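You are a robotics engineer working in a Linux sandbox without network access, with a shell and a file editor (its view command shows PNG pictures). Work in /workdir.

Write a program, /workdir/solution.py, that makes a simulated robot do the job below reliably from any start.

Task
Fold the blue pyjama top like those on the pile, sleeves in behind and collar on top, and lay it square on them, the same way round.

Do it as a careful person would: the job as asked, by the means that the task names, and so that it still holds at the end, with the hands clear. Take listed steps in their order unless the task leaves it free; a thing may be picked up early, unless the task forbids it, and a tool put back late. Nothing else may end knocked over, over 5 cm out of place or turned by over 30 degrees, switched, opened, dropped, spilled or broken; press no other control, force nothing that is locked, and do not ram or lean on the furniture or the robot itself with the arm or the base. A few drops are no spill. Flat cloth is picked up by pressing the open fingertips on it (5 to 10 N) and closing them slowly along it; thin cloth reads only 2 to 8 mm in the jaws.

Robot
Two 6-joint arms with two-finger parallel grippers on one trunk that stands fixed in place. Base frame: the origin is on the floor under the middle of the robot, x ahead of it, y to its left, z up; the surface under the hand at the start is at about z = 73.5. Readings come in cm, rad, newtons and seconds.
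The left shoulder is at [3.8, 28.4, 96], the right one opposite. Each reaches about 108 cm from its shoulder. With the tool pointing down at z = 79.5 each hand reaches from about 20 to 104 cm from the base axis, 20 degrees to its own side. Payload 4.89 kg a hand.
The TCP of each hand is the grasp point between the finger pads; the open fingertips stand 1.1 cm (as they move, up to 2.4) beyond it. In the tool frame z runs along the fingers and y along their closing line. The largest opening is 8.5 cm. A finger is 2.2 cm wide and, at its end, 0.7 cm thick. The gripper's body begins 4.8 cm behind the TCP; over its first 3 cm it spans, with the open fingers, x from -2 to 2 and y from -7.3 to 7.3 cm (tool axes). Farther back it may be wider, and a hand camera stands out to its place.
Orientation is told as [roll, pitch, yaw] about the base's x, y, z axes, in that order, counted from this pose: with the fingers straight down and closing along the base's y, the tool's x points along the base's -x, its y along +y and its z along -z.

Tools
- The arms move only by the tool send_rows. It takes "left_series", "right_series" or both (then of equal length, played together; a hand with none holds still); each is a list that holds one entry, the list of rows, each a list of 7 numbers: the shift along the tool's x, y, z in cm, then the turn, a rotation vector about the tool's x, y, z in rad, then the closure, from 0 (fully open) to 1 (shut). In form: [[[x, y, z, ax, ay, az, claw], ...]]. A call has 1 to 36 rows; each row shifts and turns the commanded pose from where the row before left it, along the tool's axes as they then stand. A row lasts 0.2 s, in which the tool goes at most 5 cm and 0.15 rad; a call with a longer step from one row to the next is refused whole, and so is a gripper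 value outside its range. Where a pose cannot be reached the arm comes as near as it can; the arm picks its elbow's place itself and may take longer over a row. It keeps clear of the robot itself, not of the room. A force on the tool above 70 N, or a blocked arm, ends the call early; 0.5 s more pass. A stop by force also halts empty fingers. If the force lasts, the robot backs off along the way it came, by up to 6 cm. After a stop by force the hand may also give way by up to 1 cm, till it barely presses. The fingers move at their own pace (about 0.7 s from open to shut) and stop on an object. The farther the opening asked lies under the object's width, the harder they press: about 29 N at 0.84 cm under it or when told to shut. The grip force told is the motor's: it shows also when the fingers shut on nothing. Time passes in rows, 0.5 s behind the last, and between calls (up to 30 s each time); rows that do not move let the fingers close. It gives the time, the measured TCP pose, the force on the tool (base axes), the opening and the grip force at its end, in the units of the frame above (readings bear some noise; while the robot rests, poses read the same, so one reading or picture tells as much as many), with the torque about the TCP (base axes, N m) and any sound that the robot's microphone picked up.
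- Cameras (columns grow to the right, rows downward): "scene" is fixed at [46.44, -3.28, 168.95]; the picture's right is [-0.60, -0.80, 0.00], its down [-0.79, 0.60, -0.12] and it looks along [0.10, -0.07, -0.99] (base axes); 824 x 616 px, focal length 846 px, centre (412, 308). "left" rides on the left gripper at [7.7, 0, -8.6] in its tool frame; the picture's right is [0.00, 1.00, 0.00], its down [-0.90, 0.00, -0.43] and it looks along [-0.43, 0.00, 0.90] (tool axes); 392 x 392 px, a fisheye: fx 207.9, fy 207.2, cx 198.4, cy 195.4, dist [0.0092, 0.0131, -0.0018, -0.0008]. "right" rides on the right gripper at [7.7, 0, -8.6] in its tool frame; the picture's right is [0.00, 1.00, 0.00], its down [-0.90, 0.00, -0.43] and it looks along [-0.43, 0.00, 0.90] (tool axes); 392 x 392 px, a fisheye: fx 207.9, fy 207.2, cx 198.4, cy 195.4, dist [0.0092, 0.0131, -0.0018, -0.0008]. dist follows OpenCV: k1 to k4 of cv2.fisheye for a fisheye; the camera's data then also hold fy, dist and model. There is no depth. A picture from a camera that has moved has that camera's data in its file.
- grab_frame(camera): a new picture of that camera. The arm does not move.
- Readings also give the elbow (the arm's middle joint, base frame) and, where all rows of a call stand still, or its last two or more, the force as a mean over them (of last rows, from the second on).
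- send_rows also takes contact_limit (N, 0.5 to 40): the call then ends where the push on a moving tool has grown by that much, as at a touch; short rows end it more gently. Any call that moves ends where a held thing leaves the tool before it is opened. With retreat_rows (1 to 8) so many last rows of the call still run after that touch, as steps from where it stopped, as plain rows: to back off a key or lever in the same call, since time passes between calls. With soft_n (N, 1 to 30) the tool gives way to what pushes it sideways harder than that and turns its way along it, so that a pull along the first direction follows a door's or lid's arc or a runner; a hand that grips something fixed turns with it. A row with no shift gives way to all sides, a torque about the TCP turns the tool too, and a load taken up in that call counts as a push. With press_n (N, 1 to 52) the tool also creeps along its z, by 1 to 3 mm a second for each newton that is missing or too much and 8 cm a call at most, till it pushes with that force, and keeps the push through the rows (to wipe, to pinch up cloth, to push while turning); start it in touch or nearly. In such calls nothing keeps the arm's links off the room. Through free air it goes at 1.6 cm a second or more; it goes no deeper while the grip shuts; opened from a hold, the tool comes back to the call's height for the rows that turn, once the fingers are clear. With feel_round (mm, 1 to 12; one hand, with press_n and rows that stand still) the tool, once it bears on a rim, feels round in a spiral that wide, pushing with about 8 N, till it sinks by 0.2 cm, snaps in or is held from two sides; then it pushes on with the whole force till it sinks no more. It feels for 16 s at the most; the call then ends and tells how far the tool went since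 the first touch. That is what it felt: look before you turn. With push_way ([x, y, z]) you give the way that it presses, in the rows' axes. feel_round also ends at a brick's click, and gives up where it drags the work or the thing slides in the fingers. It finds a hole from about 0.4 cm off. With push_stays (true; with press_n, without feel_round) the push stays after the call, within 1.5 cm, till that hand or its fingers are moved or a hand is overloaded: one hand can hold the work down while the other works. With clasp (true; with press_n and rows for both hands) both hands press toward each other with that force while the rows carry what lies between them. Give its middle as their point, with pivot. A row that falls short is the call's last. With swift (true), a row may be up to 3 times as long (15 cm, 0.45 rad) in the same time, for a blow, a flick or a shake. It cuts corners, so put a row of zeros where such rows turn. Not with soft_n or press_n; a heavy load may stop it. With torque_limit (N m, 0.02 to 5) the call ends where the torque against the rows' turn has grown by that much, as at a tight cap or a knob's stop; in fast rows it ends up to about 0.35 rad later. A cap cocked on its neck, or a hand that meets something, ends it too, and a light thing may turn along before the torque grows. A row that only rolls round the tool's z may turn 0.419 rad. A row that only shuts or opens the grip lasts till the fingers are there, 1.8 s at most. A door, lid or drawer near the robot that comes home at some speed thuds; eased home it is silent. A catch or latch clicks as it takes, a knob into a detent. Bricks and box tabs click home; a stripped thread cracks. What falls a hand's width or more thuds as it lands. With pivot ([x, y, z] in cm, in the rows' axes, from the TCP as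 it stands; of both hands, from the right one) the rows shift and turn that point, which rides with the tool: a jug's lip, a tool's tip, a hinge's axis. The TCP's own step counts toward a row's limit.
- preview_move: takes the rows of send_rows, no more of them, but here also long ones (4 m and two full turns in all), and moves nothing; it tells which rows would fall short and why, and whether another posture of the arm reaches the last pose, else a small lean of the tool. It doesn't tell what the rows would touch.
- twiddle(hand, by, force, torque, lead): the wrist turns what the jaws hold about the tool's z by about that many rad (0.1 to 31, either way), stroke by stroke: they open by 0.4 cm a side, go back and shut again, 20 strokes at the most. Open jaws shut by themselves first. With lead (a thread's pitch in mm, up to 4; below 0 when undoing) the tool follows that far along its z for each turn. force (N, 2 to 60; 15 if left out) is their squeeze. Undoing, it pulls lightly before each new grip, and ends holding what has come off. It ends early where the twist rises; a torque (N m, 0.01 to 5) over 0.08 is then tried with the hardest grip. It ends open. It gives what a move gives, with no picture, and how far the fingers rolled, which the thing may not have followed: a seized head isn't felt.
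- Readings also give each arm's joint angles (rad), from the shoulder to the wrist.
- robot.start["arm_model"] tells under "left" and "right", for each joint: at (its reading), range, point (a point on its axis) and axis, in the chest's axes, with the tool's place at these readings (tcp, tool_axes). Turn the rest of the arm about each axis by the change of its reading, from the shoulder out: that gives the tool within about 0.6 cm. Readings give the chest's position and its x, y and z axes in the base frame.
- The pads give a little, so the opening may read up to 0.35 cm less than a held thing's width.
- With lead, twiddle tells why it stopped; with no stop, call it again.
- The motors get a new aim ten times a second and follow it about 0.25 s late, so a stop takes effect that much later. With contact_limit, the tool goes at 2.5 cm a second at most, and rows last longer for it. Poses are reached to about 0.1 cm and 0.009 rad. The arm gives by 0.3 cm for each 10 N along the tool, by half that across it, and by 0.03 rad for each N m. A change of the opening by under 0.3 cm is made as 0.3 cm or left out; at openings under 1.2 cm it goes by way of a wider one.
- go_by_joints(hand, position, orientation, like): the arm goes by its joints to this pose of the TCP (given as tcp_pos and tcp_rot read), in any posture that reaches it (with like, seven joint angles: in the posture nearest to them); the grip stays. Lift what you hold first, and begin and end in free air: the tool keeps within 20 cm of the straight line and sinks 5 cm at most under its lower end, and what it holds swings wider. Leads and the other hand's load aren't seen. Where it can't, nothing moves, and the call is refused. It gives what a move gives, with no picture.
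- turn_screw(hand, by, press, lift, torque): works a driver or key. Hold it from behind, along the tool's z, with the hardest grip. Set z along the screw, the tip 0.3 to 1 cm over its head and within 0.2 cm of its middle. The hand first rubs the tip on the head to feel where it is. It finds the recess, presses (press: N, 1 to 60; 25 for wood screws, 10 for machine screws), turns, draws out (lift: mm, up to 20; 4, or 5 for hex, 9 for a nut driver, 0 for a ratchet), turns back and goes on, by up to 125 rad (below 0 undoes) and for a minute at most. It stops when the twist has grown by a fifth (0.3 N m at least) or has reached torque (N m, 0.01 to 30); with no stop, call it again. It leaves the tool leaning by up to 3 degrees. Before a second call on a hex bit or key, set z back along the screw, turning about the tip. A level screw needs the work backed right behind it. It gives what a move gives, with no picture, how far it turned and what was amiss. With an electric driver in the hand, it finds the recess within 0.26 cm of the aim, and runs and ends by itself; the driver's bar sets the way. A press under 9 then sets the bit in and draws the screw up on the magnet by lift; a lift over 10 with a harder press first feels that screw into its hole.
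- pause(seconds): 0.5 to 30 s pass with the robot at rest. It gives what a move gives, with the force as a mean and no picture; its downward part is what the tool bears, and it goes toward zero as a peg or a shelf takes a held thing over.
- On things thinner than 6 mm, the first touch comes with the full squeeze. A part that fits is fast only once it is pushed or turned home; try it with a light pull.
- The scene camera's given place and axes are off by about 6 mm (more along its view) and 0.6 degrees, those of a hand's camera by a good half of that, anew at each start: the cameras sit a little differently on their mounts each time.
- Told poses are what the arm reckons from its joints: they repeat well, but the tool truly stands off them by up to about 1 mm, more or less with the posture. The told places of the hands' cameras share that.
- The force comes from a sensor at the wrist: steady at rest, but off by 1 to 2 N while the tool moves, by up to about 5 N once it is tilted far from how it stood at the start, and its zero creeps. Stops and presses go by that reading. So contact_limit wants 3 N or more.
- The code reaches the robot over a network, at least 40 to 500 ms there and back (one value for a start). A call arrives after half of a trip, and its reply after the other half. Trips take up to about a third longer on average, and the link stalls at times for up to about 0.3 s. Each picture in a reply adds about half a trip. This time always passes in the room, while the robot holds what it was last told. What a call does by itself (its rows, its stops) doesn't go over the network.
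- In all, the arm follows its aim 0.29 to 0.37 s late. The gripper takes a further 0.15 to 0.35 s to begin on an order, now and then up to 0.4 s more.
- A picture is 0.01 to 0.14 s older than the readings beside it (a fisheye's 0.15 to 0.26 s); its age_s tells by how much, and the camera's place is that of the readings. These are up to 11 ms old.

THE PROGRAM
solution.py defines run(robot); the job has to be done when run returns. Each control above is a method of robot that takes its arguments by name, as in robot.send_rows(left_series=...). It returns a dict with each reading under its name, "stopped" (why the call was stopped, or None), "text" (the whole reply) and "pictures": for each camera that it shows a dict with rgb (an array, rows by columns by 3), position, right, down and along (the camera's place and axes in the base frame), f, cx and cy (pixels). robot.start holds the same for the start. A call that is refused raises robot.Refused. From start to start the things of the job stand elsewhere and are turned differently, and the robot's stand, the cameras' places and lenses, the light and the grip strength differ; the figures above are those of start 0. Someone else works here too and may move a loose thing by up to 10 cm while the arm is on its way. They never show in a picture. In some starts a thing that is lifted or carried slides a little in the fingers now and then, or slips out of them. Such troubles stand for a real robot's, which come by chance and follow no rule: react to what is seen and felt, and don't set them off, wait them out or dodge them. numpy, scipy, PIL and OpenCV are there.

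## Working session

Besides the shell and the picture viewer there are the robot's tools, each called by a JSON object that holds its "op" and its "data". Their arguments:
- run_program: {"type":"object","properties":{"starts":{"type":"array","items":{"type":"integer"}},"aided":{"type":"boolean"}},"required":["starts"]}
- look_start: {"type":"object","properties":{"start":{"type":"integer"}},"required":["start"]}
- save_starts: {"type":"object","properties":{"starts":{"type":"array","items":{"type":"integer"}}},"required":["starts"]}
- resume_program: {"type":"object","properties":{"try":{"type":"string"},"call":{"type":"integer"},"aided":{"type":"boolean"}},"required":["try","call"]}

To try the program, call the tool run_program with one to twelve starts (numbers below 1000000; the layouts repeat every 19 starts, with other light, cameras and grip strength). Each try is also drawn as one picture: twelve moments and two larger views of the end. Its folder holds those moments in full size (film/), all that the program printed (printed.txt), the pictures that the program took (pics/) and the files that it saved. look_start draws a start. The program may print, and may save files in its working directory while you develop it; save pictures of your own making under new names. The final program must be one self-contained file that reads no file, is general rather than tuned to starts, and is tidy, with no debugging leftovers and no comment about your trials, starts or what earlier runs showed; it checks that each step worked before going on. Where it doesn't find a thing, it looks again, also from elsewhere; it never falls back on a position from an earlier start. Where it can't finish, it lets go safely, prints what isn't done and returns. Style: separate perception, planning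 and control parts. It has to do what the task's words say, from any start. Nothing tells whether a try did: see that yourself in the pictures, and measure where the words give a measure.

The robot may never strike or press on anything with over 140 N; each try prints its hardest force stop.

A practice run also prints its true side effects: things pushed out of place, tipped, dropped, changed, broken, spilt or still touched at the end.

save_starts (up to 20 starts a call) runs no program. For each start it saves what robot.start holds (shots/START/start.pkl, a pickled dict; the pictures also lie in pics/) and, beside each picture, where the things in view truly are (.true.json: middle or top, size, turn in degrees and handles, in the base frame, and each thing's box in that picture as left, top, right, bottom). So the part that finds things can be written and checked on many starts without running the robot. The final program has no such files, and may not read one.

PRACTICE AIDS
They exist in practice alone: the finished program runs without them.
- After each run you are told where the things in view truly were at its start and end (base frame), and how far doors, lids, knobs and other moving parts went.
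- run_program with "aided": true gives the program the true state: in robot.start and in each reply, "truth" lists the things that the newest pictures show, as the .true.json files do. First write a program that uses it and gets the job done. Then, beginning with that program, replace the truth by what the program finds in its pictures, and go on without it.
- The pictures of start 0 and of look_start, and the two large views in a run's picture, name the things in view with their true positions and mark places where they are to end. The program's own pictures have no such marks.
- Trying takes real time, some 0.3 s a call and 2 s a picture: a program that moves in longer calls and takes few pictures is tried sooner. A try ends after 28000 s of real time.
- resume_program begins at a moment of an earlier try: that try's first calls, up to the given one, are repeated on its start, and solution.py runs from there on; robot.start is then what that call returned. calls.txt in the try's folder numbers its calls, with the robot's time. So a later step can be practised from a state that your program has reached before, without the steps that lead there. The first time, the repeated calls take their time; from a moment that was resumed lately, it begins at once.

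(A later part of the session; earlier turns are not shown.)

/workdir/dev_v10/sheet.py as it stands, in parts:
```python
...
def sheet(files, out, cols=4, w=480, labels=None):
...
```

View /workdir/runs/028_start194/film.png

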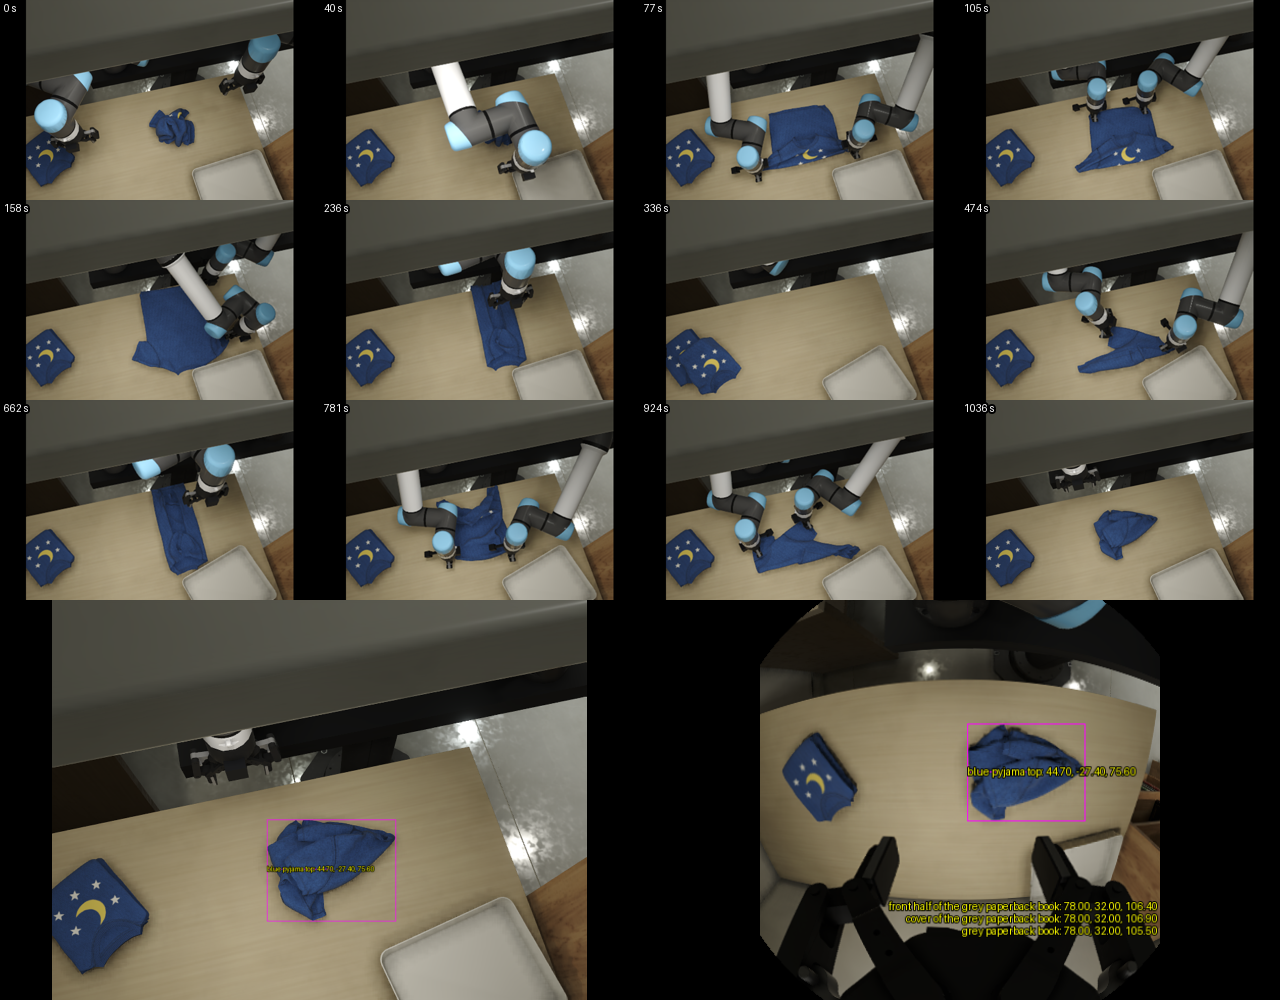

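```bash
cd /workdir/dev; cat rows.py; cat rp.py; cat a_geom.py; grep -n "class Table" -A75 b_see.py
```

```text
# rows.py RUN "starts" "tags" W [crop]
import sys,cv2,numpy as np,os
from sheet import sheet
run,starts,tags,w=sys.argv[1],sys.argv[2].split(),sys.argv[3].split(),int(sys.argv[4])
crop=int(sys.argv[5]) if len(sys.argv)>5 else 0
cols=int(sys.argv[6]) if len(sys.argv)>6 else len(tags)
ims,labs=[],[]
for s in starts:
    for t in tags:
        t,_,c=t.partition(':'); c=int(c) if c else crop
        f=f'/workdir/runs/{run}_start{s}/'+(t if t[0]=='k' else 'o_'+t)+'.png'
        a=cv2.imread(f) if os.path.exists(f) else np.zeros((640,640,3),np.uint8)
        if c: a=a[c:-c,c:-c]
        a=np.clip((a/255.0)**0.8*275,0,255).astype(np.uint8)
        ims.append(a); labs.append(f'{s}/{t}')
sheet(ims,'/workdir/v/'+(sys.argv[7] if len(sys.argv)>7 else 'a')+'.jpg',cols,w,labs)
# rp.py RUN starts : replays a dev-free run's pictures through the dev build, writing log.txt and o_*.png into the run's folder
import os,sys,time,glob
sys.path.insert(0,'/workdir/dev')
from ld import *
from fake import Fake
from multiprocessing import Pool
RUN=sys.argv[1]
SRC=os.environ.get('SRC','/workdir/dev')
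src=''.join(open(f'{SRC}/{f}').read() for f in 'a_geom.py devhead.py b_see.py c_plan.py d_ctl.py e_job.py'.split())
def go(S):
    d=f'/workdir/runs/{RUN}_start{S}'; os.chdir(d); open('log.txt','w')
    G={}; exec(src,G); G['SIDEVIEWS']=lambda job:None
    seq=[load(f) for f in sorted(glob.glob(d+'/pics/*.png')) if not f.split('/')[-1].startswith('000')]
    R=Fake(S%19)
    def grab(camera): return dict(pictures={camera:seq.pop(0)})
    R.grab_frame=grab
    try: G['run'](R)
    except Exception as e: return S,repr(e),len(seq)
    return S,'ok',len(seq)
if __name__=='__main__': print(Pool(8).map(go,list(map(int,sys.argv[2].split()))))
"""Folds a pyjama top like those on its pile and lays it on them.

Lengths are in cm and angles in rad, in the robot's base frame.
"""
import itertools

import cv2
import numpy as np
from scipy import ndimage, optimize
from scipy.spatial import ConvexHull
from scipy.spatial.transform import Rotation

HANDS = ("left", "right")
TABLE_Z = 73.5
TIP = 2.4                   # how far the shut fingertips stand beyond the TCP
JAW = 8.5                   # largest opening
TOUCH_Z = TABLE_Z + TIP     # height of the TCP with the shut fingertips on the table
UPRIGHT = np.zeros(2)       # no lean of the wrist

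# Half the outline of the top as it lies flat: (from the hem toward the collar, from the middle line).
PATTERN = np.array([(0, 15.3), (25, 15.8), (25, 19.8), (32.3, 23.6), (37.5, 15.8), (41, 7), (42.7, 5.2), (41.9, 0)])
PATTERN = np.vstack([PATTERN, PATTERN[-2::-1] * [1, -1]])
TOP_LENGTH, BODY_WIDTH = PATTERN[:, 0].max(), 2 * PATTERN[0, 1]


class Trouble(Exception):
    """A step did not work out."""


class Missed(Trouble):
    """The cloth was not taken up, so the step can be tried again."""


class Spoilt(Trouble):
    """The cloth slipped or came to lie badly, so it has to be spread anew."""


class OutOfReach(Spoilt):
    """The cloth lies where the arms cannot do the next step."""


class Hidden(Spoilt):
    """The loose top is nowhere to be seen on the table."""


# --------------------------------------------------------------------------- geometry

def unit(v):
    return np.asarray(v, float) / max(np.linalg.norm(v), 1e-9)


def perp(v):
    return np.array([-v[1], v[0]])


def heading(v):
    return float(np.arctan2(v[1], v[0]))


def direction(angle):
    return np.array([np.cos(angle), np.sin(angle)])


def wrap(angle):
    return (angle + np.pi) % (2 * np.pi) - np.pi


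def distance(a, b):
    return float(np.linalg.norm(np.asarray(a, float) - b))


def excess(value):
    return np.maximum(value, 0.0)


def rim(polygon, pieces=6):
    """Points along the sides of a polygon."""
    share = np.arange(pieces)[:, None, None] / pieces
    return (polygon * (1 - share) + np.roll(polygon, 1, axis=0) * share).reshape(-1, 2)


def pose(xy, z, yaw=0.0, lean=UPRIGHT, gap=0.0):
    """A hand's pose: place, yaw, the way and angle that its wrist leans, and its opening."""
    return np.array([xy[0], xy[1], z, yaw, lean[0], lean[1], gap], float)


PARKED = {"left": pose((38.0, 40.0), TABLE_Z + 40, gap=JAW), "right": pose((38.0, -40.0), TABLE_Z + 40, gap=JAW)}


def changed(p, xy=None, z=None, yaw=None, lean=None, gap=None):
    q = np.array(p, float)
    for where, value in ((slice(0, 2), xy), (2, z), (3, yaw), (slice(4, 6), lean), (6, gap)):
        if value is not None:
            q[where] = value
    return q


def tool_axes(poses):
    """The tool's axes as matrix columns, for one pose or for rows of poses."""
    p = np.asarray(poses, float)
    zero = np.zeros_like(p[..., 0])
    lean = Rotation.from_rotvec(np.stack([-p[..., 5], p[..., 4], zero], -1))
    spin = Rotation.from_rotvec(np.stack([zero, zero, p[..., 3]], -1))
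    return (lean * spin).as_matrix() * [-1.0, 1.0, -1.0]


def densify(paths, step=4.8, turn=0.14):
    """Cuts the hands' equally long lists of poses into short steps, without the first poses."""
    rows = {hand: [] for hand in paths}
    for i in range(1, len(next(iter(paths.values())))):
        count = 1
        for path in paths.values():
            d = path[i] - path[i - 1]
            swing = np.hypot(d[3], np.hypot(d[4], d[5])) * 1.04
            count = max(count, int(np.ceil(np.linalg.norm(d[:3]) / step)), int(np.ceil(swing / turn)))
        for hand, path in paths.items():
            rows[hand] += [path[i - 1] + (path[i] - path[i - 1]) * (k + 1) / count for k in range(count)]
    return {hand: np.array(r) for hand, r in rows.items()}


def hull(points):
    return points[ConvexHull(points).vertices]


class Frame:
    """Axes on the table: `up` runs from a garment's hem to its collar, `across` to the left of that."""

    def __init__(self, origin, up):
        self.origin, self.up = np.array(origin[:2], float), unit(up)
        self.across = perp(self.up)

    def at(self, along, across=0.0):
        return self.origin + np.multiply.outer(along, self.up) + np.multiply.outer(across, self.across)

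    def of(self, xy):
        return (np.asarray(xy)[..., :2] - self.origin) @ np.array([self.up, self.across]).T

    def rectangle(self, length, width):
        return self.at(np.array([0, 0, length, length]), np.array([-1, 1, 1, -1]) * width / 2)


class Block:
    """An upright obstacle on a convex ground plan."""

    def __init__(self, polygon, top):
        self.sides, self.top = ConvexHull(polygon).equations, top

    def beside(self, xy):
        return (xy @ self.sides[:, :2].T + self.sides[:, 2]).max(-1)

    def gap(self, points):
        out, over = self.beside(points[..., :2]), points[..., 2] - self.top
        return np.hypot(excess(out), excess(over)) - excess(-np.maximum(out, over))


class Camera:
    """One picture with its pinhole or fisheye model; `mount` corrects its place, its aim and its focal length."""

    def __init__(self, data, mount=None):
        self.data = data
        self.rgb = np.asarray(data["rgb"])
        self.pos = np.array(data["position"], float)
        self.axes = np.array([data["right"], data["down"], data["along"]], float).T
        self.focal = np.array([data["f"], data.get("fy", data["f"])], float)
        if mount is not None:
            self.pos = self.pos + self.axes @ mount[:3]
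            self.axes = self.axes @ Rotation.from_rotvec(mount[3:6]).as_matrix()
            self.focal *= 1 + mount[6]
        self.centre = np.array([data["cx"], data["cy"]], float) - 0.5
        self.dist = np.array(data["dist"], float) if data.get("model") == "fisheye" else None

    def _bend(self, angle):
        a2, k = np.minimum(angle, 1.5) ** 2, self.dist
        return 1 + a2 * (k[0] + a2 * (k[1] + a2 * (k[2] + a2 * k[3])))

    def project(self, points):
        q = (np.asarray(points, float) - self.pos) @ self.axes
        if self.dist is None:
            return q[..., :2] / np.maximum(q[..., 2:], 1e-3) * self.focal + self.centre
        radius = np.maximum(np.hypot(q[..., 0], q[..., 1]), 1e-9)
        angle = np.arctan2(radius, q[..., 2])
        return q[..., :2] * (angle * self._bend(angle) / radius)[..., None] * self.focal + self.centre

    def on_plane(self, pixels, z):
        m = (np.asarray(pixels, float) - self.centre) / self.focal
        if self.dist is None:
            ray = np.concatenate([m, np.ones_like(m[..., :1])], -1)
        else:
            bent = angle = np.maximum(np.linalg.norm(m, axis=-1), 1e-9)
            for _ in range(8):
                angle = bent / self._bend(angle)
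            ray = np.concatenate([m * (np.sin(angle) / bent)[..., None], np.cos(angle)[..., None]], -1)
        ray = ray @ self.axes.T
        return self.pos + ray * ((z - self.pos[2]) / ray[..., 2])[..., None]


class ArmModel:
    """Where an arm's links lie for given poses of its hand, with the elbow up."""

    RADII = np.array([6.5, 7.5, 4.8, 4.3, 4.3, 4.3, 2.4, 1.4, 2.6])
    FINGERS = 7

    def __init__(self, start, hand):
        model = start["arm_model"][hand]
        origin = np.array(start["chest position"], float)
        joints, axes = np.array(model["point"], float) + origin, np.array(model["axis"], float)
        side = axes[1]
        self.base = joints[0]
        self.upper, self.fore = (np.linalg.norm(v - (v @ side) * side)
                                 for v in (joints[3] - joints[0], joints[4] - joints[3]))
        self.offsets = [(joints[i] - joints[0]) @ side for i in (1, 3, 5)]
        self.link = abs((joints[6] - joints[5]) @ axes[5])
        self.tool = abs((np.array(model["tcp"]) + origin - joints[5]) @ axes[6])

    def links(self, poses):
        """Returns the room left in the joints (cm, below 0 if none) and both ends of each link."""
        poses = np.atleast_2d(poses)
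        tcp, axes = poses[:, :3], tool_axes(poses)
        x, y, z = axes[..., 0], axes[..., 1], axes[..., 2]
        wrist = tcp - self.tool * z
        v = wrist - self.base
        azimuth = np.arctan2(v[:, 1], v[:, 0]) - np.arcsin(np.clip(self.offsets[2] / np.hypot(v[:, 0], v[:, 1]), -1, 1))
        out = np.stack([np.cos(azimuth), np.sin(azimuth), 0 * azimuth], -1)
        side = np.stack([-out[:, 1], out[:, 0], out[:, 2]], -1)
        fifth = np.cross(z, side)
        fifth /= np.linalg.norm(fifth, axis=1, keepdims=True)
        knuckle = wrist - self.link * fifth
        ahead, above = ((knuckle - self.base) * out).sum(1), knuckle[:, 2] - self.base[2]
        span = np.hypot(ahead, above)
        rise = np.arctan2(above, ahead) + np.arccos(
            np.clip((span ** 2 + self.upper ** 2 - self.fore ** 2) / (2 * span * self.upper), -1, 1))
        elbow = self.base + self.upper * (np.cos(rise)[:, None] * out + np.sin(rise)[:, None] * [0, 0, 1.0])
        spin = np.arctan2((np.cross(x, fifth) * -z).sum(1), -(x * fifth).sum(1))
        spin = poses[:, 3] - azimuth + wrap(spin - poses[:, 3] + azimuth)
        room = np.min([self.upper + self.fore - 1.2 - span, ahead - 14, np.hypot(v[:, 0], v[:, 1]) - 28.5,
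                       25 * (2.85 - np.abs(spin)), 30 * (0.9 - np.abs((z * side).sum(1)))], axis=0)
        inward = side * np.sign(self.offsets[2])
        fore_end = knuckle + side * (self.offsets[1] - self.offsets[2])
        inner, outer = elbow + side * self.offsets[0], elbow + side * self.offsets[1]
        body, tips = (2.3 + poses[:, 6:] / 4) * y, excess(poses[:, 6:] / 2 - 0.3) * y
        ends = [(self.base + side * self.offsets[0], inner), (inner + 2 * inward, outer), (outer, fore_end),
                (fore_end - 2 * inward, knuckle), (knuckle - 2.5 * fifth, wrist), (wrist - 2.5 * z, tcp - 9 * z),
                (tcp - 6 * z - body, tcp - 6 * z + body), (tcp + z - tips - 0.01 * x, tcp + z + tips),
                (tcp - 10 * z, tcp - 8.8 * z + 8 * x)]
        return room, np.stack([e[0] for e in ends], 1), np.stack([e[1] for e in ends], 1)


def link_gap(one, two):
    """The least distance between two arms' links, for each pair of poses."""
    points = one[1][:, :, None] + (one[2] - one[1])[:, :, None] * np.linspace(0, 1, 9)[:, None]
    along = (two[2] - two[1])[:, None, None]
    v = points[:, :, :, None] - two[1][:, None, None]
    share = np.clip((v * along).sum(-1) / (along * along).sum(-1), 0, 1)
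    gaps = np.linalg.norm(v - share[..., None] * along, axis=-1).min(2)
    return (gaps - ArmModel.RADII[:, None] - ArmModel.RADII).min((1, 2))

184:class Table:
185-    """The edges of the table and the ground plans of the things on it."""
186-
187-    def __init__(self, cameras):
188-        bare = np.any([TopView(camera, TABLE_Z).surface()[0] for camera in cameras], axis=0)
189-        if area(bare) < 2500:
190-            raise Missed("the table was not found")
191-        self.near, self.far = self._limits(bare, 0, 90)
192-        self.right, self.left = self._limits(bare, 1, 65)
193-        views = [view for view in (TopView(camera, TABLE_Z + 2.5) for camera in cameras) if view.cloth.any()]
194-        remoteness = [np.where(view.seen, np.linalg.norm(GRID - view.camera.pos[:2], axis=-1), 1e3) for view in views]
195-        pale = np.choose(np.argmin(remoteness, axis=0), [view.surface()[1] for view in views])
196-        self.things = [self._ground_plan(part) for part in blobs(pale & self.top(-2.0) & ~bare, 60)]
197-
198-    @staticmethod
199-    def _limits(bare, axis, percent):
200-        lines = [np.flatnonzero(line) for line in (bare.T if axis == 0 else bare)]
201-        ends = np.array([(line[0], line[-1]) for line in lines if len(line) > 100]) * CELL + GRID_ORIGIN[axis]
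202-        return float(np.percentile(ends[:, 0], 35)) - 1.0, float(np.percentile(ends[:, 1], percent)) + 1.0
203-
204-    def _ground_plan(self, part):
205-        """The rectangle round a thing, along those of its sides that lie well inside the table."""
206-        down, right = np.gradient(ndimage.gaussian_filter(ndimage.binary_fill_holes(part).astype(float), 5))
207-        frame = Frame((0, 0), direction(np.angle(((down + 1j * right)[self.top(-6.0)] ** 4).sum()) / 4))
208-        low, high = np.percentile(frame.of(GRID[part]), (0.1, 99.9), axis=0) + [[-0.5], [0.5]]
209-        return Frame(frame.at(low[0], (low[1] + high[1]) / 2), frame.up).rectangle(*(high - low))
210-
211-    def top(self, margin):
212-        low, high = np.array([self.near, self.right]) - margin, np.array([self.far, self.left]) + margin
213-        return ((GRID > low) & (GRID < high)).all(-1)
214-
215-
216-class Pile:
217-    """The pile of folded tops: its size, and its axes with the origin in the middle and `up` toward the collars."""
218-
219-    ROUNDING = 0.75     # the rounded, shaded rim that does not show from above
220-
221-    def __init__(self, shape, top):
222-        self.top, self.shape = top, shape
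223-        outline = Garment(shape, collar_way(shape), 16.0)
224-        self.length, self.width = outline.length + 2 * self.ROUNDING, outline.width + 2 * self.ROUNDING
225-        self.centre = outline.frame.at(outline.length / 2 + 0.3)
226-        self.frame = Frame(self.centre, outline.frame.up)
227-        self.plan = Frame(self.frame.at(-self.length / 2), self.frame.up).rectangle(self.length, self.width)
228-        self.block = Block(self.plan, top - 1.5)
229-
230-    def hidden(self, view):
231-        """The part of a top view that the pile takes up."""
232-        top = view.camera.on_plane(view.camera.project(np.column_stack([self.plan, np.full(4, self.top)])), view.z)
233-        return grown(filled(hull(np.vstack([self.plan, top[:, :2]]))), 1.2)
234-
235-    def overhang(self, shape):
236-        """How far the shape reaches out over any of the pile's edges."""
237-        return float(self.block.beside(shape.outline).max())
238-
239-
240-class Packet(Garment):
241-    """The folded top, with the places of its print by which it can be found again on the pile."""
242-
243-    def __init__(self, shape, up):
244-        super().__init__(shape, up, 16.0)
245-        self.marks = self.frame.of(shape.mark_places()) if shape.marks else np.zeros((0, 2))
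246-
247-    def faults(self, pile):
248-        """What keeps it from being a neat match of those on the pile."""
249-        if len(self.marks) < 5 or self.shape.print_area() < 0.8 * pile.shape.print_area():
250-            return ["its front is not all on top"]
251-        along, across = self.frame.of(self.shape.outline).T
252-        checks = {"it is not as long as the others": abs(self.length - pile.length - 0.9) > 2.2,
253-                  "it is not as wide as the others": abs(self.width - pile.width) > 2.1,
254-                  "something sticks out": max(np.abs(across).max() - self.width / 2, -along.min()) > 1.4,
255-                  "its collar is not in the middle": abs(self.marks[1:, 1].mean()) > 2.0}
256-        return [fault for fault, found in checks.items() if found]
257-
258-    def found_in(self, shape, near):
259-        """Its frame now, from the whole print in that shape whose moon lies nearest to `near`, or None."""
```

```bash
cd /workdir; ls runs/028_start194/pics/*.png | sed 's/.*\///' | tr '\n' ' '; echo; ls runs/028_start194/film | tr '\n' ' '; echo; sed -n 78,100p runs/028_start194/calls.txt | cut -c1-150; ls runs/027_start175/film | tr '\n' ' '; cat dev/sheet.py; cat dev/ld.py
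```

```text
000_left.png 000_right.png 000_scene.png 002_left.png 003_right.png 006_right.png 008_right.png 011_right.png 014_right.png 017_right.png 019_right.png 023_right.png 026_right.png 029_right.png 050_right.png 053_right.png 065_right.png 067_right.png 077_right.png 087_right.png 090_right.png 099_right.png 102_right.png 111_right.png 114_right.png 121_right.png 123_right.png 133_right.png 135_right.png 137_right.png 150_right.png 153_right.png 155_right.png 157_right.png 159_right.png 162_right.png 164_right.png 166_right.png 168_right.png 170_right.png 173_right.png 175_right.png 185_right.png 187_right.png 198_right.png 200_right.png 214_right.png 217_right.png 228_right.png 230_right.png 239_right.png 241_right.png 251_right.png 253_right.png 262_right.png 270_right.png 272_right.png 281_right.png 283_right.png 292_right.png 294_right.png 302_right.png 304_right.png 307_right.png 316_right.png 318_right.png 327_right.png 329_right.png 338_right.png 340_right.png 349_right.png 351_right.png 362_right.png 365_right.png 379_right.png 381_right.png 390_right.png 392_right.png 404_right.png 406_right.png 
00_0s.png 01_40s.png 02_77s.png 03_105s.png 04_158s.png 05_236s.png 06_336s.png 07_474s.png 08_662s.png 09_781s.png 10_924s.png 11_1036s.png 
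78 201.4 s send_rows
79 203.0 s send_rows
80 205.1 s send_rows
81 207.9 s send_rows
82 210.1 s send_rows
83 211.7 s send_rows
84 216.6 s send_rows
85 216.9 s grab_frame
86 222.0 s send_rows
87 222.3 s grab_frame
88 226.7 s send_rows
89 228.3 s send_rows
90 230.6 s send_rows
91 231.8 s send_rows
92 236.2 s send_rows
93 236.6 s grab_frame
94 243.2 s send_rows
95 243.5 s grab_frame
96 247.9 s send_rows
97 250.8 s send_rows
98 253.9 s send_rows
99 258.9 s send_rows
100 261.0 s send_rows
00_0s.png 01_26s.png 02_46s.png 03_57s.png 04_79s.png 05_99s.png 06_122s.png 07_148s.png 08_181s.png 09_205s.png 10_243s.png 11_273s.png import sys, glob, cv2, numpy as np
def sheet(files, out, cols=4, w=480, labels=None):
    ims=[]
    for i,f in enumerate(files):
        a=cv2.imread(f) if isinstance(f,str) else f
        h=int(w*0.75) if any(isinstance(g,str) and 'scene' in g for g in files) else int(w*a.shape[0]/a.shape[1])
        s=min(w/a.shape[1],h/a.shape[0]); a=cv2.resize(a,None,fx=s,fy=s,interpolation=cv2.INTER_AREA if s<1 else cv2.INTER_CUBIC)
        c=np.zeros((h,w,3),np.uint8); c[:a.shape[0],:a.shape[1]]=a[:h,:w]
        lab=labels[i] if labels else (f.split('start')[-1].replace('/pics/',' ').replace('.png','') if isinstance(f,str) else '')
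        cv2.putText(c,lab,(4,16),0,0.5,(0,0,255),1,cv2.LINE_AA); ims.append(c)
    H=max(i.shape[0] for i in ims); ims=[np.pad(i,((0,H-i.shape[0]),(0,0),(0,0))) for i in ims]
    while len(ims)%cols: ims.append(ims[0]*0)
    cv2.imwrite(out,np.vstack([np.hstack(ims[i:i+cols]) for i in range(0,len(ims),cols)]))
if __name__=='__main__':
    cols,w=int(sys.argv[1]),int(sys.argv[2])
    sheet(sys.argv[3:],'/workdir/v/a.jpg',cols,w)
import json,glob,cv2,numpy as np
def load(f):
    d=json.load(open(f[:-4]+'.json')); d['rgb']=cv2.imread(f)[...,::-1].copy(); return d
def survey(s):
    d=glob.glob(f'/workdir/runs/01[23]_start{s}')[0]
    fs=[f for f in sorted(glob.glob(d+'/pics/*.png')) if not f.split('/')[-1].startswith('000')]
    return dict(zip(['L','R','S','H','P0','P1','P2','H2'],map(load,fs)))
```

```bash
cd /workdir/dev; P=../runs/028_start194/pics; python3 sheet.py 4 390 $P/090_right.png $P/099_right.png $P/102_right.png $P/111_right.png $P/114_right.png $P/121_right.png $P/123_right.png $P/133_right.png $P/135_right.png $P/137_right.png $P/150_right.png $P/153_right.png; cp ../v/a.jpg ../v/b.jpg
cat > tub.py <<'E'
# tub.py RUN "starts": first film frame against the last one, to see whether the tub has moved
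import sys,glob,cv2,numpy as np
from sheet import sheet
ims,labs=[],[]
for s in sys.argv[2].split():
    fs=sorted(glob.glob(f'/workdir/runs/{sys.argv[1]}_start{s}/film/*.png'))
    a,b=cv2.imread(fs[0],0),cv2.imread(fs[-1],0)
    ims.append(np.dstack([b,b,a])); labs.append(s)
sheet(ims,'/workdir/v/a.jpg',4,400,labs)
E
python3 tub.py 027 "174 175 176 177 178 179 180 181 182 183 184 185"
```

```text
(no output)
```

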